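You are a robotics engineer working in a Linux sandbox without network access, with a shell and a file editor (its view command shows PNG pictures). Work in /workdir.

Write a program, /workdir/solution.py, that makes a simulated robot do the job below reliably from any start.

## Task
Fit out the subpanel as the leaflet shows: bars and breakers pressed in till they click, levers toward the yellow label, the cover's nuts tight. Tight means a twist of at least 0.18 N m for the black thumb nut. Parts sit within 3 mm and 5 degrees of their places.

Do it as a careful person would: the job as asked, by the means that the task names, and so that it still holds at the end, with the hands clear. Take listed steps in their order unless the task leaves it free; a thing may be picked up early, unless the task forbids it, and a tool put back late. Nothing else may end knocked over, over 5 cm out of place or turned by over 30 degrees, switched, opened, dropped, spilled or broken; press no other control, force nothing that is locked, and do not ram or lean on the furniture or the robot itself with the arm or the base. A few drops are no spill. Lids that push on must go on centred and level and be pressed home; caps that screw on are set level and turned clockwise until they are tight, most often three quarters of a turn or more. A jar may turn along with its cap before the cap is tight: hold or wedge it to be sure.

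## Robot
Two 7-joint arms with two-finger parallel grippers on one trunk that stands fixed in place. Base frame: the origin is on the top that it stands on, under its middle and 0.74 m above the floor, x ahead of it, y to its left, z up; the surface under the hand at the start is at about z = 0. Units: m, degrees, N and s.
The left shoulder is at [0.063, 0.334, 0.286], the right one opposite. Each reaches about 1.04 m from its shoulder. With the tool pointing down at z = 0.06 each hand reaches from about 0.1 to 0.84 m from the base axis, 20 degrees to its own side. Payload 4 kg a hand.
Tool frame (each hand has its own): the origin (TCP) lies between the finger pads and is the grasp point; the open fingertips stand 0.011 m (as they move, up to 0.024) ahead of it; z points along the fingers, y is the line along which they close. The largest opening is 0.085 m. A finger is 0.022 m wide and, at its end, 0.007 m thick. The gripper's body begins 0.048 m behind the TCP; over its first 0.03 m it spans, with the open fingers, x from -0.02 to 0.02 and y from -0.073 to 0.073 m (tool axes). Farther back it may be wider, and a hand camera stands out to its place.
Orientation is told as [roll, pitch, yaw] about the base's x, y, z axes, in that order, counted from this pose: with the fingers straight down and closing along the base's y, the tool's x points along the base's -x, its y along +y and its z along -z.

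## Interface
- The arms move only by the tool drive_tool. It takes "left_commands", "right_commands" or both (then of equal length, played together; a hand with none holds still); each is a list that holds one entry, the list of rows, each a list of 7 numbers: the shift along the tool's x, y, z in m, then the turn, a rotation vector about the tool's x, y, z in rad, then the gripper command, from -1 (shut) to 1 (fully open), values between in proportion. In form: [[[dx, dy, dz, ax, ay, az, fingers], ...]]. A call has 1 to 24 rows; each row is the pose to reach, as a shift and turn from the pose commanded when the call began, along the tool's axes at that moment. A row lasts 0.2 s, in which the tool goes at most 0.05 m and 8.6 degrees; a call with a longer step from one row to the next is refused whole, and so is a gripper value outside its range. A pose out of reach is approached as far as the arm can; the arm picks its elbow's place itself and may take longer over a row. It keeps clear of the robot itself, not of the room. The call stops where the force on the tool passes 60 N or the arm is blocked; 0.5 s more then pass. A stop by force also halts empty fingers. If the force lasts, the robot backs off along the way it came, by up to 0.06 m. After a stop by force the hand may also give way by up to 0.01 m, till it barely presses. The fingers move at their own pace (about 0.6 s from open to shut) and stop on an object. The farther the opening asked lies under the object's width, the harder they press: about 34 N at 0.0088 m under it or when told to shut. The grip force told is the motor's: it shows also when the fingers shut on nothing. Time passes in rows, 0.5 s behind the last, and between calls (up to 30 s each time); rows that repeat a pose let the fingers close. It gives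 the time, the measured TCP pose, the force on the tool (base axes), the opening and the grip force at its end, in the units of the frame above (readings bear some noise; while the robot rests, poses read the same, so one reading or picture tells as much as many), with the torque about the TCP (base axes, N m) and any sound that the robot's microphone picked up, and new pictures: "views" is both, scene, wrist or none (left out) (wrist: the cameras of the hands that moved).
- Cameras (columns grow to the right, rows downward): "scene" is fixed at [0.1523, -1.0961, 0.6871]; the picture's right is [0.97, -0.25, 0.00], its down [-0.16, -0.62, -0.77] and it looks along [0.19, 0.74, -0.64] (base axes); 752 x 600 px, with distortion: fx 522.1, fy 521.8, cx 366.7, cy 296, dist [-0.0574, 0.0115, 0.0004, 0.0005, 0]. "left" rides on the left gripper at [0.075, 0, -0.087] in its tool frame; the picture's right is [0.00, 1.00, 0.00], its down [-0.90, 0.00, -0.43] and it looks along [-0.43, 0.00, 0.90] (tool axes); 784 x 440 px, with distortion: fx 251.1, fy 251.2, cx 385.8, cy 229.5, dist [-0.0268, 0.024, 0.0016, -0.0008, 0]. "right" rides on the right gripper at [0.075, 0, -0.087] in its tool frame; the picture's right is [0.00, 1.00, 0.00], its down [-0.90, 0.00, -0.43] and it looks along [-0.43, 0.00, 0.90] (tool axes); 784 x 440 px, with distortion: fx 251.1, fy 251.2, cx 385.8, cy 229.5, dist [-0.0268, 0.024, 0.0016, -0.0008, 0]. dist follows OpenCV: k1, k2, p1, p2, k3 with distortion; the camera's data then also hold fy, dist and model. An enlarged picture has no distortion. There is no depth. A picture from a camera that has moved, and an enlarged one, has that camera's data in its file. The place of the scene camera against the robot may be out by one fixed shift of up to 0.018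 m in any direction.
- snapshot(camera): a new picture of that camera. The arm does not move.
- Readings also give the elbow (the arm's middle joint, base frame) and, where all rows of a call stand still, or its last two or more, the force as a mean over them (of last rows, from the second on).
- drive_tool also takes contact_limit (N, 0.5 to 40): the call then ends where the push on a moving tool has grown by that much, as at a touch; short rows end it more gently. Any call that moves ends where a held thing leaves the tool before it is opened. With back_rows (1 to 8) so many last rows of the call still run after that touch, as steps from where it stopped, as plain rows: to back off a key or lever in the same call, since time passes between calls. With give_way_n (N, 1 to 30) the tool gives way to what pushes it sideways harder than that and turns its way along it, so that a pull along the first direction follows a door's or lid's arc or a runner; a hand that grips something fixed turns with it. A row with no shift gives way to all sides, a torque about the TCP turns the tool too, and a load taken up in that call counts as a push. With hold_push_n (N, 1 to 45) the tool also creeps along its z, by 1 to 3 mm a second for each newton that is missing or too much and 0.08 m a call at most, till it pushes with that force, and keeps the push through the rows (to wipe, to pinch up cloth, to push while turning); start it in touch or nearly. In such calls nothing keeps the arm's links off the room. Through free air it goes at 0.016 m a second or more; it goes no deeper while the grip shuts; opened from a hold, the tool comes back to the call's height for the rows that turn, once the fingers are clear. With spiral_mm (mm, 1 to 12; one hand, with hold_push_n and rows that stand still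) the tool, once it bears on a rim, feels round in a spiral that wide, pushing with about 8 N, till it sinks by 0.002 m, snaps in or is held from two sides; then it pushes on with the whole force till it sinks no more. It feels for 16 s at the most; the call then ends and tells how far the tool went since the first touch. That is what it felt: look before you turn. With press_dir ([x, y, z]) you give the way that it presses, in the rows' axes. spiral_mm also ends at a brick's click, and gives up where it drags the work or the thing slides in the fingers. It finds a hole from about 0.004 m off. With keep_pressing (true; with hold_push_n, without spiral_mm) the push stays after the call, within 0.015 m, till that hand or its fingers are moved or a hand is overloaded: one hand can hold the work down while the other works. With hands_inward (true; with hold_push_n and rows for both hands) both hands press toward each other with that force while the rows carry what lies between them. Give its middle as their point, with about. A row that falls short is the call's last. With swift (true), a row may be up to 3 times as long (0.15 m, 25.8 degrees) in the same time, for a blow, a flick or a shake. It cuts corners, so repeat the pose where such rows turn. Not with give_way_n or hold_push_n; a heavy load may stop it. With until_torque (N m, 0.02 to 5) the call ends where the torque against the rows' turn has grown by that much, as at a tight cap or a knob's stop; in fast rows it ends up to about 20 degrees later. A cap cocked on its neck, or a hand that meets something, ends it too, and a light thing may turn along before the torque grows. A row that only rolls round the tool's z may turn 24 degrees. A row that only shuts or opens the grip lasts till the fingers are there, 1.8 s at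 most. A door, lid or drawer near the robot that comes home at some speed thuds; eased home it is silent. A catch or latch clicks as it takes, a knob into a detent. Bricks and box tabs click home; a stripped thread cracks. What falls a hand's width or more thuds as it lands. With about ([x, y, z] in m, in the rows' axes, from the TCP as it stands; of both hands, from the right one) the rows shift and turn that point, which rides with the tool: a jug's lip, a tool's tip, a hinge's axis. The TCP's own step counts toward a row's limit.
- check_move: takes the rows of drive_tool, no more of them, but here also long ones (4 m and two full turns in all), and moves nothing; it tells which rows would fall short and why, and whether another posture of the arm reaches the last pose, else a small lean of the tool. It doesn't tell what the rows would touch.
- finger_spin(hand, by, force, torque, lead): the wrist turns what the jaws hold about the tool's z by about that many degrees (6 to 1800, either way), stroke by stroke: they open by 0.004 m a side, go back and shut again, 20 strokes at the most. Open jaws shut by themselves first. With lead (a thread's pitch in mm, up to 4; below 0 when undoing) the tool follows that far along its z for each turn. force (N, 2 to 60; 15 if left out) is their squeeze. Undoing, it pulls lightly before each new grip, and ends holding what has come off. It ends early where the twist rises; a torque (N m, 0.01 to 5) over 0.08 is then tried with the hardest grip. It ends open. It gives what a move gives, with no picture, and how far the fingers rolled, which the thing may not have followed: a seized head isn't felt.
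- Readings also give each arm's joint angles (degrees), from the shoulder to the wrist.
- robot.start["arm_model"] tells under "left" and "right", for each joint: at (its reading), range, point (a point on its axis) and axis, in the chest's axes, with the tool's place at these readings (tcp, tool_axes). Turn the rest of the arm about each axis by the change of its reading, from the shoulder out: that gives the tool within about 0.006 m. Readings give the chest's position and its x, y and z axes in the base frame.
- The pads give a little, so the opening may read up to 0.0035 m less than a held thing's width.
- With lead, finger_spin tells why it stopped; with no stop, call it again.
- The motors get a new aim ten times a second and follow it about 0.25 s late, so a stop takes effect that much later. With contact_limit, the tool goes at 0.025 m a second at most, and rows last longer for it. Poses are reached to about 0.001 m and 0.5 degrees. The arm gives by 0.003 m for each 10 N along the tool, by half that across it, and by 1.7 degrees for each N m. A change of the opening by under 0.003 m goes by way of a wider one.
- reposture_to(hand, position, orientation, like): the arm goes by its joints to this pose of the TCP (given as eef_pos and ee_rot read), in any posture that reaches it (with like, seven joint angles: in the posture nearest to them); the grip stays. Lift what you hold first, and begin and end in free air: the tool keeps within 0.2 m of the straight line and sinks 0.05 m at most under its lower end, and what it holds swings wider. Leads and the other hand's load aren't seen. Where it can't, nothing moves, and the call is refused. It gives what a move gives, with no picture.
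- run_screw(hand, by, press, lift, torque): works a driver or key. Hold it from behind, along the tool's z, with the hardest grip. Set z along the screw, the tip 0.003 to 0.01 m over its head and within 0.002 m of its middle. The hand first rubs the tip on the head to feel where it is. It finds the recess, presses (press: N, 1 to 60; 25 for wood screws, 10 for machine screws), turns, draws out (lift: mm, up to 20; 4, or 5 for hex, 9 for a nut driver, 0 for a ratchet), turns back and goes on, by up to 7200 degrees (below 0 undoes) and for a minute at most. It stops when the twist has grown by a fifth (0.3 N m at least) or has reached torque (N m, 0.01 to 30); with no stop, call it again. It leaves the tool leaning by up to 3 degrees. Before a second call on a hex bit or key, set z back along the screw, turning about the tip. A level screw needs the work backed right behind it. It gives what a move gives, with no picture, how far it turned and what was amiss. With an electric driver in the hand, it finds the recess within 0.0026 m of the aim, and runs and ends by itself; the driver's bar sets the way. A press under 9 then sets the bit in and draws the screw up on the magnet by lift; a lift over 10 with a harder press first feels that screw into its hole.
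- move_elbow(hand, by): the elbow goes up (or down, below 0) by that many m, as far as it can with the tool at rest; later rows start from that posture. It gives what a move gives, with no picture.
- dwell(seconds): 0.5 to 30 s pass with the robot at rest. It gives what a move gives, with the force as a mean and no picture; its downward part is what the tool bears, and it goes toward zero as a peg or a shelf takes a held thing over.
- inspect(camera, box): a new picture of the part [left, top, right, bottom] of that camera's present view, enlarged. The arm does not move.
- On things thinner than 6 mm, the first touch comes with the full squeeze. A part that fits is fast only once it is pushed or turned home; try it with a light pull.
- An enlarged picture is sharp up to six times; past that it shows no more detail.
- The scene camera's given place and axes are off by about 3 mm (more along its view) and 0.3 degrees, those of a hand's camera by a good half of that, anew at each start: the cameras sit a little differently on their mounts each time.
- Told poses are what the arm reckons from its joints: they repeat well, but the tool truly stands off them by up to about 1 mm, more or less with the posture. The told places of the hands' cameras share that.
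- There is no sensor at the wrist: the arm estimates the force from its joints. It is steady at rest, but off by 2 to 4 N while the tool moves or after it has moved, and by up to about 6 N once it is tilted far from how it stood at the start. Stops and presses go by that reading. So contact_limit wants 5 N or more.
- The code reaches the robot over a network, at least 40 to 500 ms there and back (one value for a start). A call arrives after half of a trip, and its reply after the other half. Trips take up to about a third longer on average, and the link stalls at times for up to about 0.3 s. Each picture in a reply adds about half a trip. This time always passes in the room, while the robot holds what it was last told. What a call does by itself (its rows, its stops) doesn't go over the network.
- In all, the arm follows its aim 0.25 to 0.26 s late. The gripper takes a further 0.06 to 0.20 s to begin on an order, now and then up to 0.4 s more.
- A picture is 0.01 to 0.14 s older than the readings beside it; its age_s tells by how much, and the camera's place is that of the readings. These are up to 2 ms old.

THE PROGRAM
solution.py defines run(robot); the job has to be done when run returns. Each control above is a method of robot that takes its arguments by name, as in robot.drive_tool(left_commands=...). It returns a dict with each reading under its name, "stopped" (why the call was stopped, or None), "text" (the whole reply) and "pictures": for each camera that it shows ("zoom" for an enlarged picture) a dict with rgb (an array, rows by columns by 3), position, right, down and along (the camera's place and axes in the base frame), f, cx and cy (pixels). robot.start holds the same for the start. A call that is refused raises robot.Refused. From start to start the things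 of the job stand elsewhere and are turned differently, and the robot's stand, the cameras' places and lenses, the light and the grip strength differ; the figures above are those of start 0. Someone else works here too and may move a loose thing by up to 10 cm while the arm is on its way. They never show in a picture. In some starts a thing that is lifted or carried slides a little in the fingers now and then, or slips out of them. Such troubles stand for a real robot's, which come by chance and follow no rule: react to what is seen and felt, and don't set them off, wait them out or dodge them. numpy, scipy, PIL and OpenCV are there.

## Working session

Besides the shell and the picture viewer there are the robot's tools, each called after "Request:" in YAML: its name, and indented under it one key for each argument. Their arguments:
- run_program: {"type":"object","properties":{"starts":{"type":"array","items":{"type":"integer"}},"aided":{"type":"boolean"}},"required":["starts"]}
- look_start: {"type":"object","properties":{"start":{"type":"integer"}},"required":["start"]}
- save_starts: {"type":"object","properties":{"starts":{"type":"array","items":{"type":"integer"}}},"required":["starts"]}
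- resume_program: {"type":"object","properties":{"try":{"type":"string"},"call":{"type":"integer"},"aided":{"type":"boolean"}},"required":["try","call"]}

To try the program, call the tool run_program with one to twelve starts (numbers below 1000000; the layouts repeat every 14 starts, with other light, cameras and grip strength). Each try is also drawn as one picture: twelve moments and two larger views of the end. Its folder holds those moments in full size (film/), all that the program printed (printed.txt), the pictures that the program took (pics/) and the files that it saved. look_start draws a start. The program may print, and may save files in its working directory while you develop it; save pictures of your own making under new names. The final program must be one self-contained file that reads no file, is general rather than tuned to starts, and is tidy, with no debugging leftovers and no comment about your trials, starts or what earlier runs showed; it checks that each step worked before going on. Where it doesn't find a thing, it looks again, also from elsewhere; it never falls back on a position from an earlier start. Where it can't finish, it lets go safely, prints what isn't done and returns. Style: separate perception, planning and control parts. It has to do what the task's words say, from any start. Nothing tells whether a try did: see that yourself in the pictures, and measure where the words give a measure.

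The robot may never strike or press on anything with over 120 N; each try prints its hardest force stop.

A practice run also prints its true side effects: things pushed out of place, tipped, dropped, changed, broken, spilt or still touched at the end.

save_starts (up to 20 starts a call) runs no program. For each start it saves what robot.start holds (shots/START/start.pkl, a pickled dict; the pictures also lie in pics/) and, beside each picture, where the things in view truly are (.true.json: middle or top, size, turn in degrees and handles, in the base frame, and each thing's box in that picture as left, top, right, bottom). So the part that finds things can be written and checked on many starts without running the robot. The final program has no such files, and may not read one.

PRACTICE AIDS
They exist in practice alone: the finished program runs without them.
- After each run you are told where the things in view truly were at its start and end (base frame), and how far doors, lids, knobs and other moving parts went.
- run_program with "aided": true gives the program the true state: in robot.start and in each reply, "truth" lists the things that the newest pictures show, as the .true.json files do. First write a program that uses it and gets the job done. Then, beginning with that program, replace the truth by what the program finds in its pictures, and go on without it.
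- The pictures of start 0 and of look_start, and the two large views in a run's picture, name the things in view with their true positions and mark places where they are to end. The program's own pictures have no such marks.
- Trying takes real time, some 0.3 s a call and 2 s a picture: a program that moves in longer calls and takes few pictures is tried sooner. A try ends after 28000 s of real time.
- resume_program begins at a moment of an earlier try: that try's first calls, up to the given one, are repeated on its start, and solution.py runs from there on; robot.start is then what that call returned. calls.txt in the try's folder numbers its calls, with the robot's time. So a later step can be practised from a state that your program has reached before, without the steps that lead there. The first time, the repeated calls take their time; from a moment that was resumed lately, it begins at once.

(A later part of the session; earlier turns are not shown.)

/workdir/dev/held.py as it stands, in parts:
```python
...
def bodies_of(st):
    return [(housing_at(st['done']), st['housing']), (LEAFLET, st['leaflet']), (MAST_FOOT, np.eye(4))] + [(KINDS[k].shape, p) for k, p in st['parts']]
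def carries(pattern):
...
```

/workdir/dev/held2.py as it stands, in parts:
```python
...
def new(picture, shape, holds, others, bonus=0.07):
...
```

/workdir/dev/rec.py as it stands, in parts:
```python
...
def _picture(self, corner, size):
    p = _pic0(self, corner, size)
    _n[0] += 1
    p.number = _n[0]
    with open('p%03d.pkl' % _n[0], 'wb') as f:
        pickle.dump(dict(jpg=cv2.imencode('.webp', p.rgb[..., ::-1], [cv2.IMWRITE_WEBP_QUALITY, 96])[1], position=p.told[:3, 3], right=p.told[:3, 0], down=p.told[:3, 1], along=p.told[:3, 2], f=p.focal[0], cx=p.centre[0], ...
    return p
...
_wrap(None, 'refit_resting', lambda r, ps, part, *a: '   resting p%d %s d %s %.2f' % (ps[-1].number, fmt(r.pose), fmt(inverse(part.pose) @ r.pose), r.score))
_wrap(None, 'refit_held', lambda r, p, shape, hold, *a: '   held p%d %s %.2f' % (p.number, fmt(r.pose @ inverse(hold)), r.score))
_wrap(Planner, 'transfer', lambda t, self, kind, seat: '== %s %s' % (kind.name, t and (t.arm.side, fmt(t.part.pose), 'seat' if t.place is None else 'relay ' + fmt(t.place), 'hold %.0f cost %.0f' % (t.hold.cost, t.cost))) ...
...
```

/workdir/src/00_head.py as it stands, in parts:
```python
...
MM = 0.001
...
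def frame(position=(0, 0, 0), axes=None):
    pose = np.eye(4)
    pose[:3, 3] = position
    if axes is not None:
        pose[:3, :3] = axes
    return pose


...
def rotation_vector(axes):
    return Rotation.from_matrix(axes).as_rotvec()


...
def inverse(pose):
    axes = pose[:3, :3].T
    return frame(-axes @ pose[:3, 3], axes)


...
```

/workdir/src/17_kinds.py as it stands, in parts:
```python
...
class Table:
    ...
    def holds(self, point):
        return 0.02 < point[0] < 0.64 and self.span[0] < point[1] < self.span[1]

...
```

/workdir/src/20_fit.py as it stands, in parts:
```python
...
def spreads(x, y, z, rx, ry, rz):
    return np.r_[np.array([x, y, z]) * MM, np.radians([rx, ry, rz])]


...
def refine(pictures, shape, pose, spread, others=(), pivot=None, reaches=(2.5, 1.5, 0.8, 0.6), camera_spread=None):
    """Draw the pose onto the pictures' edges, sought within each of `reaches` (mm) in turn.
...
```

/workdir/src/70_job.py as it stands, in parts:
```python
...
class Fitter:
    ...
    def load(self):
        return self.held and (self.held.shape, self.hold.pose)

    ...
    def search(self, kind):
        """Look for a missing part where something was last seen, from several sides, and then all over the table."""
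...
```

```bash
cd /workdir/dev; cat > held3.py <<'E'
from held2 import *
import re
for pat in sys.argv[1:]:
    for name, kind, pics in carries(pat):
        if len(pics) != 2: continue
        txt = open('/workdir/runs/%s/printed.txt' % name).read(); n = int(pics[1].name[-7:-4])
        m = re.search(r'press (\w+) at \[(.*?) \| (.*?)\]', txt[txt.index('held p%d ' % n):])
        R = frame(np.array(m[2].split(), float) * MM, Rotation.from_euler('xyz', np.array(m[3].split(), float), degrees=True).as_matrix())
        nxt = pickle.load(open(pics[1].name[:-7] + '%03d.pkl' % (n + 1), 'rb'))['state']['hold'][0]
        h0 = pics[0].state['hold'][0]; holds = [h0]
        for p in pics: holds = [h0, new(p, kind.shape, holds, bodies_of(p.state)).pose]
        tight = refine([pics[1]], kind.shape, pics[1].tool @ h0, spreads(0.7, 0.7, 0.4, 0.5, 0.8, 0.8), bodies_of(pics[1].state), pics[1].tool).pose
        def s(h): T = R @ inverse(nxt) @ h; return '%5.1f %5.1f %5.1f (%4.1f %4.1f)' % (*(T[:3, 3] / MM), *np.degrees(rotation_vector(T[:3, :3])[:2]))
        print(name[9:], '%-14s' % kind.name, m[1], 'run', s(nxt), '| picked', s(h0), '| tight', s(inverse(pics[1].tool) @ tight), '| new', s(holds[-1]))
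E
(OMP_NUM_THREADS=1 python3 held3.py '017*' '022*' > /tmp/ma.txt &); OMP_NUM_THREADS=1 python3 held3.py '023*'; sleep 3; cat /tmp/ma.txt
```

```text
44 green bar      True run   0.2   0.2   0.4 (-0.0  0.1) | picked   0.0   0.1   0.2 (-0.0 -0.3) | tight   0.2   0.1   0.4 (-0.0 -0.1) | new   0.2   0.1   0.4 (-0.0 -0.1)
44 white bar      True run  -0.3  -0.4   0.6 (-0.1 -0.6) | picked  -1.0  -0.5   3.4 (-0.1  0.8) | tight  -0.2  -0.4   3.0 (-0.1  0.3) | new  -0.3  -0.4   0.7 (-0.1 -0.6)
44 green breaker  True run   0.3   0.1  -0.4 ( 0.0 -0.1) | picked  -0.3  -1.1   0.4 (-0.1 -0.2) | tight   0.2   0.0   0.1 (-0.1 -0.2) | new  -0.4   0.1  -0.3 ( 0.0  0.6)
46 green bar      True run  -0.1  -0.0   0.6 (-0.3 -0.1) | picked  -0.3   0.1   0.1 (-0.3  0.3) | tight  -0.2  -0.0   0.4 (-0.3  0.1) | new  -0.1  -0.1   0.7 (-0.3  0.0)
46 white bar      True run   0.7  -0.1   1.4 (-0.0 -0.6) | picked  -0.3   0.5   1.4 (-0.1  0.7) | tight   0.6  -0.2   1.4 (-0.1 -0.3) | new   0.6  -0.2   1.4 (-0.1 -0.3)
46 green breaker  True run   0.0  -0.1  -0.2 ( 0.0  0.2) | picked   1.1  -0.4   0.0 (-0.1 -0.3) | tight  -0.2  -0.0  -0.2 ( 0.1  0.4) | new  -0.2  -0.0  -0.2 ( 0.1  0.4)
48 green bar      True run  -0.0  -0.2   0.0 (-0.0 -0.2) | picked  -1.6  -0.7   0.1 (-0.0  0.2) | tight  -2.6  -0.3   0.2 ( 0.0  1.0) | new   0.0  -0.2   0.0 ( 0.0 -0.1)
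48 white bar      True run  -0.4   0.2   0.5 ( 0.1  0.4) | picked   0.2  -0.2   0.5 (-0.0 -1.0) | tight  -0.4   0.2   0.5 ( 0.1  0.4) | new  -0.3   0.2   0.4 ( 0.1  0.3)
48 green breaker  True run  -1.0  -0.0  -0.1 (-0.0  0.5) | picked  -0.7   0.2   0.7 ( 0.0 -0.5) | tight  -0.5  -0.0   0.1 (-0.0 -0.0) | new  -0.9   0.0  -0.3 ( 0.0  0.2)
54 green bar      True run   0.3  -0.2   0.8 (-0.2 -0.1) | picked  -0.7  -0.8   0.9 (-0.2  0.6) | tight   0.2  -0.3   0.9 (-0.2  0.1) | new   0.3  -0.3   0.5 (-0.2 -0.4)
54 white bar      True run  -0.3   0.0   1.0 (-0.2  0.6) | picked   0.3  -0.1   1.3 (-0.1 -0.5) | tight  -0.3   0.0   1.0 (-0.1  0.5) | new  -0.2  -0.0   0.8 (-0.1  0.5)
54 green breaker  True run  -0.7   0.1  -0.1 (-0.0  0.2) | picked  -0.6   0.0   0.0 (-0.1 -0.3) | tight  -0.6   0.1  -0.1 (-0.0  0.0) | new   0.1   0.1  -0.9 (-0.0 -1.1)
55 green bar      True run  -0.3  -0.2   0.1 (-0.2 -0.1) | picked  -0.3   1.5   0.0 (-0.0  0.4) | tight  -0.3  -0.2   0.1 (-0.3  0.1) | new  -0.3  -0.2   0.1 (-0.2  0.0)
55 green breaker  True run  -0.8   0.0  -0.3 (-0.2  0.2) | picked  -0.8   0.4   0.3 (-0.1 -0.5) | tight  -0.5   0.1  -0.2 (-0.1 -0.1) | new  -0.1   0.0  -1.1 (-0.2 -1.1)
3 green bar      True run   0.0  -0.3   0.6 ( 0.1  0.2) | picked   1.0  -0.3   1.2 ( 0.1  0.1) | tight  -0.1  -0.3   0.9 ( 0.1  0.4) | new  -0.0  -0.3   0.6 ( 0.1  0.2)
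3 white bar      True run   0.0  -0.2   1.2 ( 0.1 -0.6) | picked  -0.0  -0.0   1.7 ( 0.1  0.7) | tight   0.0  -0.2   1.3 ( 0.1 -0.6) | new   0.0  -0.2   1.3 ( 0.1 -0.6)
3 green breaker  True run  -0.8  -0.2   0.0 ( 0.0  0.3) | picked  -0.2   0.2   0.5 ( 0.2 -0.2) | tight  -0.6  -0.1   0.1 ( 0.1  0.1) | new   0.2  -0.0  -0.8 ( 0.2 -1.2)
3 red breaker    True run  -0.3   0.1   0.2 ( 0.1  0.4) | picked   0.8   0.1   1.6 ( 0.1 -0.3) | tight   1.0  -0.3   1.3 (-0.2 -0.3) | new  -0.3   0.1   0.0 ( 0.1  0.3)
3 yellow breaker True run  -0.2   0.3  -0.2 (-0.0 -0.1) | picked  -1.1   0.2   0.1 (-0.0 -0.4) | tight  -0.1   0.3  -0.2 (-0.0 -0.3) | new   0.3   0.3  -1.5 (-0.1 -1.6)
3 blue breaker   True run   0.8  -0.3  -0.7 (-0.1 -0.1) | picked   0.8  -0.5   0.8 (-0.1 -0.2) | tight   0.2  -0.5   0.4 (-0.2 -0.1) | new   0.5  -0.2  -1.2 (-0.0  0.6)
3 red breaker    True run   0.5   0.3  -0.7 (-0.0 -0.1) | picked   0.7   0.5   0.5 ( 0.1 -0.4) | tight   0.3   0.2   0.1 (-0.1 -0.4) | new   0.2   0.4  -1.2 ( 0.0  0.5)
3 blue breaker   True run  -0.9   0.4  -0.5 ( 0.1  0.3) | picked  -0.3   0.1  -0.4 ( 0.1 -0.2) | tight  -0.6   0.5  -0.4 ( 0.2  0.0) | new  -0.6   0.5  -0.4 ( 0.2  0.0)
3 yellow breaker True run  -0.3  -0.1   0.1 (-0.1 -0.1) | picked   0.2  -0.1   0.7 (-0.3 -0.4) | tight  -0.0  -0.2   0.3 (-0.2 -0.3) | new  -0.2   0.1  -0.6 ( 0.0 -0.6)
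3 grommet        True run  -0.7  -1.9   0.5 (-0.2  0.1) | picked  -1.3  -3.2   4.4 (-2.1  0.1) | tight  -0.8  -2.8   4.4 (-1.9 -0.0) | new  -0.7  -0.2  -0.6 ( 1.5  0.1)
3 cover          True run   0.7  -0.1  -0.7 ( 0.1  0.0) | picked   0.5  -0.4  -0.5 (-0.0  0.1) | tight   0.7  -0.1  -0.7 ( 0.1 -0.1) | new   0.7  -0.1  -0.7 ( 0.1 -0.1)
3 thumb nut      True run   1.2  -0.2   3.5 ( 0.4  0.0) | picked   1.3  -0.4   3.8 ( 0.2 -0.1) | tight   1.1   0.0   3.8 ( 0.4 -0.0) | new   1.1   0.0   3.8 ( 0.4 -0.0)
49 green bar      True run   0.2   0.1   0.3 ( 0.0  0.4) | picked   0.2   0.4   0.2 (-0.0 -0.0) | tight   0.2   0.1   0.3 ( 0.0  0.3) | new   0.2   0.1   0.3 ( 0.0  0.3)
49 white bar      True run   0.2   0.2   0.4 ( 0.4 -0.6) | picked  -0.4   0.1  -0.8 ( 0.5  0.4) | tight  -0.0   0.2   0.0 ( 0.4 -0.3) | new  -0.0   0.2   0.0 ( 0.4 -0.3)
49 green breaker  True run  -0.5   0.2   0.1 ( 0.2  0.3) | picked  -0.0   0.3   0.9 ( 0.3 -0.7) | tight  -0.0   0.3   0.3 ( 0.3 -0.1) | new  -0.0   0.3   0.3 ( 0.3 -0.1)
```

```bash
cd /workdir; wc -l src/*.py dev/*.py; cat src/00_head.py src/10_shape.py
```

```text
   100 src/00_head.py
   112 src/10_shape.py
   109 src/15_models.py
   108 src/17_kinds.py
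   225 src/20_fit.py
   249 src/30_find.py
    56 src/35_track.py
    72 src/40_kin.py
   368 src/45_plan.py
   137 src/60_arm.py
   438 src/70_job.py
   104 dev/base.py
     6 dev/build.py
    11 dev/crops.py
    66 dev/dims.py
    59 dev/dims2.py
    25 dev/dims3.py
    27 dev/dims4.py
    26 dev/dims5.py
     7 dev/ed.py
    27 dev/held.py
    34 dev/held2.py
    14 dev/held3.py
    50 dev/lib.py
   162 dev/mock.py
    15 dev/mont.py
    71 dev/rec.py
    21 dev/t_find.py
    29 dev/t_plan.py
    14 dev/tri.py
    29 dev/x1.py
    22 dev/x10.py
    42 dev/x11.py
    28 dev/x2.py
    47 dev/x3.py
    49 dev/x4.py
    17 dev/x5.py
    33 dev/x6.py
    16 dev/x7.py
    44 dev/x8.py
    31 dev/x9.py
    24 dev/x_survey.py
     7 dev/xn.py
    74 dev/xp.py
  3205 total
"""Fit out the subpanel: bars, breakers, grommets, cover and thumb nuts, in the leaflet's order.

The file has five parts: geometry and the models of the things, perception, planning, control, and the job itself.
Poses are 4 x 4 matrices in the base frame, lengths are in metres (the models' tables are in millimetres).
"""
import collections
import contextlib
import functools
import itertools
import math
import re

import cv2
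import numpy as np
from scipy.spatial.distance import cdist
from scipy.spatial.transform import Rotation

MM = 0.001
UP = np.array([0.0, 0.0, 1.0])
TOOL_DOWN = np.diag([-1.0, 1.0, -1.0])


class Trouble(Exception):
    """A step did not work out."""


# ======================================================================================================================
# Geometry
# ======================================================================================================================

def frame(position=(0, 0, 0), axes=None):
    pose = np.eye(4)
    pose[:3, 3] = position
    if axes is not None:
        pose[:3, :3] = axes
    return pose


def shift(x=0.0, y=0.0, z=0.0):
    return frame((x, y, z))


def rotation(vector):
    return cv2.Rodrigues(np.asarray(vector, float))[0]


def rotation_vector(axes):
    return Rotation.from_matrix(axes).as_rotvec()


def turn(axis, degrees):
    return frame(axes=rotation(np.eye(3)['xyz'.index(axis)] * math.radians(degrees)))


def standing(x, y, z, yaw):
    return shift(x, y, z) @ turn('z', yaw)


def inverse(pose):
    axes = pose[:3, :3].T
    return frame(-axes @ pose[:3, 3], axes)


def carry(pose, points):
    return np.asarray(points) @ pose[:3, :3].T + pose[:3, 3]


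def nudged(pose, twist, pivot):
    """The pose moved by (x, y, z) and turned by a rotation vector, both in the pivot's frame."""
    return pivot @ frame(twist[:3], rotation(twist[3:])) @ inverse(pivot) @ pose


def pointing_down(x, y, z, yaw):
    return standing(x, y, z, yaw) @ frame(axes=TOOL_DOWN)


def yaw_of(pose):
    return math.degrees(math.atan2(pose[1, 0], pose[0, 0]))


def tilt_of(pose):
    return math.degrees(math.acos(np.clip(pose[2, 2], -1, 1)))


def distance(a, b):
    return float(np.linalg.norm(a[:3, 3] - b[:3, 3]))


def angle_between(a, b):
    return math.degrees(np.linalg.norm(rotation_vector(a[:3, :3].T @ b[:3, :3])))


def unit(vectors):
    return vectors / np.maximum(np.linalg.norm(vectors, axis=-1, keepdims=True), 1e-12)


def blend(a, b, share):
    spin = rotation_vector(a[:3, :3].T @ b[:3, :3])
    return frame(a[:3, 3] + share * (b[:3, 3] - a[:3, 3]), a[:3, :3] @ rotation(share * spin))


# ======================================================================================================================
# Models of the things
# ======================================================================================================================

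COLOURS = {
    'table': (215, 160, 100), 'hand': (30, 27, 24), 'black': (40, 38, 35), 'grey': (125, 118, 108),
    'rim': (195, 182, 168), 'plate': (210, 198, 185), 'board': (190, 120, 60), 'copper': (245, 150, 65),
    'red': (195, 35, 28), 'yellow': (235, 180, 35), 'blue': (45, 90, 180), 'green': (50, 145, 55),
    'white': (238, 230, 212), 'steel': (205, 195, 182), 'brass': (225, 175, 60), 'pale': (205, 208, 215), 'shade': (132, 128, 122)}
MATERIALS = list(COLOURS)
PALETTE = np.array(list(COLOURS.values()), float)
TABLE, HAND = MATERIALS.index('table'), MATERIALS.index('hand')


def box(material, x, y, z):
    """A box; each side is a (from, to) pair or a width about the middle, in millimetres."""
    spans = [sorted(s) if np.ndim(s) else (-s / 2, s / 2) for s in (x, y, z)]
    return MATERIALS.index(material), False, np.array(spans, float).T * MM


def drum(material, x, y, diameter, z):
    """An upright cylinder."""
    r = diameter / 2
    return MATERIALS.index(material), True, np.array([(x - r, x + r), (y - r, y + r), z], float).T * MM


class Shape:
    """A rigid thing made of boxes and upright cylinders, with points spread along its edges."""

    def __init__(self, solids, spacing=3.0):
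        self.solids, self.spacing = solids, spacing
        self.material = np.array([s[0] for s in solids])
        self.round = np.array([s[1] for s in solids])
        self.low, self.high = (np.array([s[2][i] for s in solids]) for i in (0, 1))
        self.middle = (self.low.min(0) + self.high.max(0)) / 2
        self.size = self.high.max(0) - self.low.min(0)
        self.radius = np.linalg.norm(self.size) / 2
        self.corners = self.middle + self.size * np.array(list(itertools.product((-0.5, 0.5), repeat=3)))
        self.counts = np.maximum(np.round((self.high - self.low) / (spacing * MM)), 1).astype(int)
        points, tangents = [], []
        for low, high, is_round, count in zip(self.low, self.high, self.round, self.counts):
            if is_round:
                angle = np.linspace(0, 2 * np.pi, max(10, 3 * count[0]), endpoint=False)
                ring = np.stack([np.cos(angle), np.sin(angle), 0 * angle], 1)
                for z in (low[2], high[2]):
                    points.append(np.r_[(low + high)[:2] / 2, z] + ring * (high - low)[0] / 2)
                    tangents.append(np.cross(UP, ring))
                continue
            for axis, a, b in itertools.product(range(3), (low, high), (low, high)):
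                edge = np.empty((count[axis], 3))
                edge[:, axis] = low[axis] + (high - low)[axis] * (np.arange(count[axis]) + 0.5) / count[axis]
                edge[:, (axis + 1) % 3], edge[:, (axis + 2) % 3] = a[(axis + 1) % 3], b[(axis + 2) % 3]
                if (high - low)[axis] > 1.5 * MM:
                    points.append(edge)
                    tangents.append(np.tile(np.eye(3)[axis], (count[axis], 1)))
        self.points, self.tangents = np.vstack(points), np.vstack(tangents)

    def joined(self, other, offset):
        """This shape with another one fixed to it."""
        return Shape(self.solids + [(*solid[:2], solid[2] + offset) for solid in other.solids], self.spacing)

    def edges(self, eye):
        """Edge points and their directions, with the cylinders' outlines as seen from the eye."""
        points, tangents = [self.points], [self.tangents]
        for low, high, count in zip(self.low[self.round], self.high[self.round], self.counts[self.round]):
            centre, radius = (low + high)[:2] / 2, (high - low)[0] / 2
            away = eye[:2] - centre
            spread = math.acos(min(1.0, radius / max(np.linalg.norm(away), 1e-9)))
            z = low[2] + (high - low)[2] * (np.arange(count[2]) + 0.5) / count[2]
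            for angle in math.atan2(away[1], away[0]) + np.array([-spread, spread]):
                x, y = centre + radius * np.array([math.cos(angle), math.sin(angle)])
                points.append(np.stack([x + 0 * z, y + 0 * z, z], 1))
                tangents.append(np.tile(UP, (len(z), 1)))
        return np.vstack(points), np.vstack(tangents)

    def cast(self, eye, rays):
        """For unit rays from the eye: how far each goes before it meets the shape, and the material there."""
        depth, material = np.full(len(rays), np.inf), np.full(len(rays), TABLE)
        to_middle = self.middle - eye
        close = np.flatnonzero(np.linalg.norm(np.cross(rays, to_middle), axis=1) < self.radius)
        if not len(close):
            return depth, material
        rays = np.where(np.abs(rays[close]) < 1e-9, 1e-9, rays[close])
        enter, leave = -np.inf, np.inf
        for axis in range(3):
            a = (self.low[:, axis] - eye[axis])[None] / rays[:, axis, None]
            b = (self.high[:, axis] - eye[axis])[None] / rays[:, axis, None]
            enter, leave = np.maximum(enter, np.minimum(a, b)), np.minimum(leave, np.maximum(a, b))
        if self.round.any():
            offset = eye[:2] - (self.low + self.high)[self.round, :2] / 2
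            radius = (self.high - self.low)[self.round, 0] / 2
            a, b = (rays[:, :2] ** 2).sum(1)[:, None], rays[:, :2] @ offset.T
            square = b * b - a * ((offset ** 2).sum(1) - radius ** 2)
            root = np.sqrt(np.maximum(square, 0))
            enter[:, self.round] = np.where(square > 0, np.maximum(enter[:, self.round], (-b - root) / a), np.inf)
            leave[:, self.round] = np.minimum(leave[:, self.round], (-b + root) / a)
        enter = np.where((enter < leave) & (enter > 0), enter, np.inf)
        first = enter.argmin(1)
        depth[close] = enter[np.arange(len(rays)), first]
        material[close] = np.where(np.isfinite(depth[close]), self.material[first], TABLE)
        return depth, material

    def gap(self, points):
        """Distance from each point to the shape; below zero inside."""
        off = np.abs(points[:, None] - (self.low + self.high) / 2)
        half = (self.high - self.low) / 2
        over = off - half
        radial = np.linalg.norm(off[:, self.round, :2], axis=2) - half[self.round, 0]
        over[:, self.round, 0], over[:, self.round, 1] = radial, np.minimum(radial, 0)
        return (np.linalg.norm(np.maximum(over, 0), axis=2) + np.minimum(over.max(2), 0)).min(1)
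```

```bash
cd /workdir; cat src/70_job.py
```

```text
# ======================================================================================================================
# Control: the job
# ======================================================================================================================

class Fitter:
    """Works through the leaflet's steps with one arm at a time, while the other waits out of the way."""

    ATTEMPTS, SEARCHES = 12, 3
    HOVER = 4 * MM
    TIGHTENING_TORQUE = 0.32
    # Where to try next, when a part does not go into its seat: x and y in millimetres, and degrees.
    FEELERS = [standing(x * MM, y * MM, 0, yaw) for x, y, yaw in (
        (0, 0, 0), (0, 0, 0), (0.9, 0, 0), (-0.9, 0, 0), (0, 0.9, 0), (0, -0.9, 0), (0, 0, 0.35), (0, 0, -0.35),
        (1.8, 0, 0), (-1.8, 0, 0), (0, 1.8, 0), (0, -1.8, 0))]

    def __init__(self, robot):
        self.link, self.table = Link(robot), Table()
        self.arms = [Arm(self.link, 'left'), Arm(self.link, 'right')]
        self.planner = Planner(self.table, self.arms)
        self.steps = list(STEPS)
        self.arm, self.held, self.hold = self.arms[0], None, None
        self.last_seen, self.searches, self.label_known, self.placed = [], 0, False, None

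    # Moving about

    @property
    def load(self):
        return self.held and (self.held.shape, self.hold.pose)

    def go(self, arm, joints):
        for posture in self.planner.route(arm, joints, self.load):
            arrived = arm.reposture(posture)
            self.check_grip()
            if not arrived:
                raise Trouble(f'the {arm.side} arm was stopped: {arm.stopped}')

    def take_over(self, arm):
        """Clear the other arm away, so that this one can work."""
        other = self.planner.other(arm)
        if not self.planner.is_parked(other):
            self.go(other, self.planner.parking[other])
        self.arm = arm

    def prepare(self, arm):
        self.take_over(arm)
        if not arm.calibrated:
            self.study_housing()

    def rise(self):
        top = raised(self.arm.aim, self.arm.width, self.load)
        if distance(top, self.arm.aim) > 3 * MM:
            self.arm.move(top, step=0.02, rest=1)
        self.check_grip()

    def go_and_open(self, arm, joints):
        self.go(arm, joints)
        arm.set_fingers(FULL_OPENING)

    # Finding the things

    def missing(self):
        needed = collections.Counter(kind for kind, _ in self.steps)
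        return list((needed - collections.Counter(part.kind for part in self.table.parts)).elements())

    def survey(self):
        """Look over the whole table with both hands, until the housing is found."""
        outer_first = sorted(self.arms, key=lambda arm: -abs(arm.pose[1, 3]))
        for x, aside in ((0.33, 0.0), (0.3, -0.08), (0.36, 0.06)):
            def station(arm, y):
                return arm.chain.solve(pointing_down(x, arm.outward * (y + aside), 0.34, -90 * arm.outward))

            for arm in outer_first[::-1]:
                self.go(arm, station(arm, 0.6))
            pictures = []
            for self.arm in outer_first:
                for y in (0.6, 0.35, 0.09):
                    self.go_and_open(self.arm, station(self.arm, y))
                    pictures.append(self.arm.look_around(0.65))
                if self.arm is outer_first[0]:
                    self.go(self.arm, self.planner.parking[self.arm])
            housing = find_housing(pictures)
            if housing.score > 0.45:
                self.table.housing, self.table.span = Thing(HOUSING, housing.pose), find_span(pictures)
                leaflet = find_leaflet(pictures, [(HOUSING, housing.pose)])
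                if leaflet.score > 0.3:
                    self.table.leaflet = Thing(LEAFLET, leaflet.pose)
                self.take_stock(pictures)
                self.table.room = find_room(pictures, self.table)
                return
        raise Trouble('the housing was not found')

    def forget(self, part):
        self.last_seen.insert(0, part.middle)
        self.table.parts.remove(part)

    def take_stock(self, pictures):
        """Drop the parts that are no longer where they were, and find those that are missing."""
        for part in list(self.table.parts):
            others = self.table.bodies([part])
            views = [p for p in pictures if in_plain_view(p, part.middle, others) and unit(p.eye - part.middle)[2] > 0.8]
            if views and part.kind is not COVER and max(seen_again(p, part, others).score for p in views) < 0.35:
                self.forget(part)
        self.table.parts += find_parts(pictures, self.missing(), self.table)

    def search(self, kind):
        """Look for a missing part where something was last seen, from several sides, and then all over the table."""
        start = self.last_seen[0] if self.last_seen else self.arm.pose[:3, 3]
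        grid = [np.array([x, y, 0]) for x in (0.2, 0.42) for y in np.linspace(self.table.span[0] + 0.13, self.table.span[1] - 0.13, 6)]
        places = [*(self.last_seen[:2] * 3), *sorted(grid, key=lambda place: np.linalg.norm(place - start))]
        views = []
        for place in places:
            if kind not in self.missing():
                break
            if view := self.planner.search_view(place, views[-2:]):
                views.append(view)
                self.take_over(view.arm)
                self.go_and_open(view.arm, view.joints)
                self.take_stock([view.arm.look_around(0.7)])
        if not self.missing():
            self.last_seen.clear()

    def study_housing(self):
        """From three sides: find the camera's true place on the working hand, and the wall that bears the label."""
        arm, housing = self.arm, self.table.housing
        pictures = []
        for view in self.planner.housing_views(arm):
            self.go_and_open(arm, view.joints)
            pictures.append(arm.look(housing.corners))
        fit = calibrate(pictures, housing, self.table.bodies([housing]))
        if fit.score < 0.6:
            arm.camera_fix[:] = 0
            self.find_housing_again(pictures)
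            raise Trouble('the housing is not where it was')
        housing.pose = fit.pose
        if not self.label_known:
            evidence = label_evidence(pictures, housing.pose)
            if abs(evidence) < 0.2:
                raise Trouble('the yellow label was not seen')
            housing.pose, self.label_known = housing.pose @ turn('z', 0 if evidence > 0 else 180), True
        arm.calibrated = True

    def find_housing_again(self, pictures):
        housing = self.table.housing
        fit = find_housing(pictures, housing.shape)
        if fit.score > 0.5:
            housing.pose = fit.pose @ turn('z', 0 if yaw_gap(yaw_of(fit.pose), yaw_of(housing.pose)) < 90 else 180)

    # Taking a part

    def check_grip(self):
        if self.held and self.arm.width < self.hold.width - 5 * MM:
            self.last_seen.insert(0, (self.arm.pose @ self.hold.pose)[:3, 3])
            self.held = None
            raise Trouble('it slipped out of the fingers')

    def watch(self, part, pictures):
        """Take one more picture of a loose part and bring its pose up to date."""
        pictures.append(self.arm.look(part.corners, 0.012))
        found = refit_resting(pictures, part, self.table.bodies([part]))
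        if found.score < LEAST_SCORE:
            self.forget(part)
            self.rise()
            self.arm.set_fingers(FULL_OPENING)
            self.take_stock([self.arm.look_around(0.85)])
            raise Trouble('it is not where it was')
        part.pose = part.kind.nearest_alike(found.pose, part.pose)

    def pick(self, part, hold):
        arm, pictures = self.arm, []

        def access(greatest_change):
            found = self.planner.access(arm, part.pose, hold, part, SLACKS, LEEWAY)
            if not found or np.abs(found.joints - arm.joints).max() > greatest_change:
                raise Trouble('it lies otherwise than it seemed')
            return found

        self.go_and_open(arm, access(np.inf).joints)
        self.watch(part, pictures)
        grasp, opening = part.pose @ inverse(hold.pose), access(0.6).opening
        arm.opening = opening
        self.planner.failed_grasps.append(grasp)
        arm.move(raised(grasp, opening, (part.shape, hold.pose)), step=0.02, rest=1)
        if not arm.move(shift(z=0.03) @ grasp, step=5 * MM, rest=1, contact_limit=8):
            raise Trouble('the hand met something on its way down')
        self.watch(part, pictures)
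        grasp = part.pose @ inverse(hold.pose)
        arm.settle(shift(z=0.03) @ grasp)
        if not arm.move(grasp, step=3 * MM, rest=1, contact_limit=7) and arm.pose[2, 3] > grasp[2, 3] + 2.5 * MM:
            raise Trouble('the fingers met something')
        taken = inverse(arm.pose) @ part.pose
        arm.set_fingers(0)
        if abs(arm.width - hold.width) > 3.5 * MM:
            arm.set_fingers(opening)
            self.rise()
            self.forget(part)
            raise Trouble('the fingers did not close on it as they should')
        self.planner.failed_grasps.pop()
        self.table.parts.remove(part)
        self.held, self.hold = part, hold._replace(pose=frame((taken[0, 3], hold.pose[1, 3], taken[2, 3]), hold.pose[:3, :3]))
        self.rise()

    # Putting it down

    def tool_for(self, pose):
        return pose @ inverse(self.hold.pose)

    def carry_over(self, pose):
        access = self.planner.access(self.arm, pose, self.hold, self.held, leeway=LEEWAY)
        if not access:
            raise Trouble('the hand cannot get down with it there')
        self.go(self.arm, access.joints)
        self.arm.follow([self.arm.aim])

    def let_go(self):
        part, part.pose = self.held, self.arm.pose @ self.hold.pose
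        self.held = None
        self.arm.set_fingers(self.hold.width + RELEASE)
        return part

    def set_down(self, place):
        self.carry_over(place)
        held = self.arm.pose @ self.hold.pose
        picture = self.arm.look(carry(held, self.held.shape.corners), 0.015)
        fit = refit_held(picture, self.held.shape, self.hold.pose, self.table.bodies())
        if fit.score > 0.45 and self.planner.access(self.arm, place, self.hold._replace(pose=fit.pose), self.held, leeway=LEEWAY):
            self.hold = self.hold._replace(pose=fit.pose)
        self.arm.move(raised(self.tool_for(place), self.hold.width, self.load), step=0.02)
        if self.arm.move(shift(z=0.008) @ self.tool_for(place), step=5 * MM, contact_limit=7):
            self.arm.lower(0.016, 6)
        self.check_grip()
        if (self.arm.pose @ self.hold.pose)[2, 3] > place[2, 3] + 8 * MM:
            self.table.room[np.linalg.norm(self.table.room[:, :2] - place[:2, 3], axis=1) < 0.08, 2] = 0
            raise Trouble('something is in the way where it should be laid down')
        part = self.let_go()
        part.pose = place
        self.table.parts.append(part)
        self.rise()

    def sight(self, seat):
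        """See in one picture how the part sits in the fingers and where the housing stands."""
        housing, part = self.table.housing, self.held
        self.check_grip()
        point = carry(housing.pose, seat[:3, 3])
        around = point + 0.06 * np.array([(1, 0, 0), (-1, 0, 0), (0, 1, 0), (0, -1, 0)])
        picture = self.arm.look([*carry(self.arm.pose @ self.hold.pose, part.shape.corners), *around], 0.004)
        held = refit_held(picture, part.shape, self.hold.pose, self.table.bodies())
        if held.score < 0.4:
            raise Trouble('it does not sit in the fingers as it should')
        self.hold = self.hold._replace(pose=held.pose)
        fit = refit_housing(picture, housing, [*self.table.bodies([housing]), (part.shape, picture.tool @ held.pose)], point)
        if fit.score < 0.45:
            self.arm.calibrated = False
            raise Trouble('the housing is not where it was')
        housing.pose = fit.pose

    def press(self, seat):
        """Push the part down into its seat. Returns whether it is home."""
        kind = self.held.kind
        self.link.clicked = False
        for force in (8, 16, 24):
            def height():
                return (inverse(self.table.housing.pose @ seat) @ self.arm.pose @ self.hold.pose)[2, 3] - kind.thread

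            self.arm.lower(max(height(), 0) + 0.004 + force * 0.4 * MM, force)
            self.check_grip()
            if self.link.clicked if kind.clicks else height() < 3.5 * MM and force > 8:
                return True
            if height() > 3.5 * MM and force > 8:
                break
        return False

    def install(self, seat):
        arm, housing, kind = self.arm, self.table.housing, self.held.kind

        def over_seat(offset):
            return self.tool_for(housing.pose @ shift(z=kind.lead_in + self.HOVER) @ offset)

        self.carry_over(housing.pose @ seat)
        self.sight(seat)
        if not self.planner.access(arm, housing.pose @ seat, self.hold, self.held, leeway=LEEWAY):
            raise Trouble('it has slid too far in the fingers')
        beside = over_seat(shift(x=kind.aside) @ seat)
        arm.settle(raised(beside, self.hold.width, self.load))
        arm.move(beside, step=5 * MM, rest=1, contact_limit=8)
        for number, feeler in enumerate(self.FEELERS):
            if number < 2:
                self.sight(seat)
            arm.settle(over_seat(seat @ feeler))
            if self.press(seat):
                self.let_go()
                return
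            arm.move(over_seat(seat @ feeler), step=0.01, rest=1)
        raise Trouble('it does not go into its seat')

    def seen_in_seat(self, kind, seat):
        """From above, with the hand clear: the pose, in its seat's frame, of the part that has been placed there."""
        housing = self.table.housing
        self.rise()
        corners = carry(housing.pose @ seat, kind.shape.corners)
        picture = self.arm.look(corners, 0.03)
        others = self.table.bodies([housing])
        fit = refit_housing(picture, housing, [*others, (kind.shape, housing.pose @ seat)], corners.mean(0))
        housing.pose = fit.pose if fit.score > 0.45 else housing.pose
        pose = housing.pose @ seat
        if kind.thread:
            guess = vote([picture], kind.shape, pose, twists(z=(14, 1)), self.table.bodies())
            fit = refine([picture], kind.shape, guess.pose, spreads(0.05, 0.05, 3, 0.1, 0.1, 0.1), self.table.bodies())
        else:
            fit = refine([picture], kind.shape, pose, spreads(1, 1, 1, 1, 1, 1), self.table.bodies())
        if fit.score < 0.3:
            self.last_seen.insert(0, corners.mean(0))
            self.placed = None
            raise Trouble('it has not stayed in its seat')
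        return inverse(pose) @ fit.pose

    def run_down(self, seat, strokes, height):
        """Turn a nut that is so high over its seat, stroke by stroke. Returns whether the twist rose twice running."""
        arm, hold = self.arm, strokes.hold

        def turned(degrees):
            return self.table.housing.pose @ seat @ standing(0, 0, height, strokes.first - degrees) @ inverse(hold.pose)

        def arc(step, degrees=strokes.arc):
            return [turned(d) for d in np.linspace(0, degrees, 1 + math.ceil(degrees / step))]

        arm.opening = hold.width + SLACKS[0]
        arm.settle(raised(turned(0), arm.opening))
        if not arm.move(turned(0), step=5 * MM, rest=1, contact_limit=8):
            raise Trouble('the hand met something on its way down')
        rises, fast = 0, 8 if hold.lean else 23
        for _ in range(math.ceil((height / THREAD_PITCH + 2.5) * 360 / strokes.arc)):
            gently = rises or height < 0.5 * MM
            risen = arm.stroke(arc(8 if gently else fast), hold.width - (9 if gently else 6) * MM, self.TIGHTENING_TORQUE)
            degrees = min((45 - yaw_of(inverse(turned(0) @ hold.pose) @ arm.pose @ hold.pose)) % 360 - 45, strokes.arc)
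            rises = rises + 1 if risen else 0
            height = max(0.0, height - degrees / 360 * THREAD_PITCH)
            arm.opening = hold.width + RELEASE
            arm.follow([arm.aim, *arc(fast, max(degrees, 0))[::-1]])
            if rises > 1:
                return True
        return False

    def tighten(self, seat):
        """Run down the nut that has been set on its stud, and see that it is down."""
        strokes = self.planner.strokes(seat)
        if not strokes:
            raise Trouble('there is no room to turn it')
        self.prepare(strokes.arm)
        self.go(strokes.arm, strokes.joints)
        if not self.run_down(seat, strokes, max(0.0, self.seen_in_seat(NUT, seat)[2, 3])):
            raise Trouble('it does not tighten on its stud')
        if self.seen_in_seat(NUT, seat)[2, 3] > 2 * MM:
            raise Trouble('it is not down yet')

    # The steps

    def regain_order(self, seat):
        """After a setback: get the hand up, and lay down what it holds."""
        self.check_grip()
        self.rise()
        if self.held:
            place = self.planner.laying_aside(self.arm, self.held, self.hold, seat)
            self.set_down(self.held.pose if place is None else place)

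    def fetch(self, kind, seat):
        """Bring a part one trip nearer to its seat, or into it."""
        if kind in self.missing() and self.searches < self.SEARCHES:
            self.search(kind)
            self.searches += kind in self.missing()
        transfer = self.planner.transfer(kind, seat)
        if transfer and not transfer.arm.calibrated:
            self.prepare(transfer.arm)
            transfer = self.planner.transfer(kind, seat)
        if not transfer:
            for part in [part for part in self.table.parts if part.kind is kind]:
                self.forget(part)
            raise Trouble('none is in sight and within reach')
        self.prepare(transfer.arm)
        self.pick(transfer.part, transfer.hold)
        if transfer.seat is None:
            self.set_down(transfer.place)
        else:
            self.install(transfer.seat)
            self.placed = transfer.seat

    def advance(self, kind, seat):
        """Take a step as far as one trip goes. Returns whether the part is fitted now."""
        self.regain_order(seat)
        if self.placed is None:
            self.fetch(kind, seat)
        if self.placed is None:
            return False
        if kind.thread:
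            self.tighten(seat)
        elif np.linalg.norm(self.seen_in_seat(kind, self.placed)[:3, 3]) > 3 * MM and not kind.clicks:
            raise Trouble('it is not home in its seat')
        self.placed = None
        return True

    def do_step(self):
        kind, offset = self.steps[0][0], np.array(self.steps[0][1]) * MM
        self.planner.failed_grasps.clear()
        self.searches = 0
        for _ in range(self.ATTEMPTS):
            try:
                if self.advance(kind, frame(offset)):
                    self.table.housing.shape = self.table.housing.shape.joined(kind.shape, offset)
                    self.steps.pop(0)
                    return
            except Trouble as trouble:
                print(f'{kind.name}: {trouble}')
        raise Trouble(f'the {kind.name} could not be fitted')

    def withdraw(self):
        """Lay down whatever is held, and take both hands clear."""
        try:
            self.regain_order(np.eye(4))
        except Trouble:
            if self.held:
                self.arm.lower(TRAVEL_HEIGHT + 0.05, 6)
                self.let_go()
                self.rise()
        with contextlib.suppress(Trouble):
            self.take_over(self.planner.other(self.arm))


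def run(robot):
    fitter = Fitter(robot)
    try:
        fitter.survey()
        while fitter.steps:
            fitter.do_step()
        print('The subpanel is fitted out.')
    except Trouble as trouble:
        print(f'Stopped, as {trouble}. Not done: {", ".join(kind.name for kind, _ in fitter.steps)}.')
    fitter.withdraw()
```

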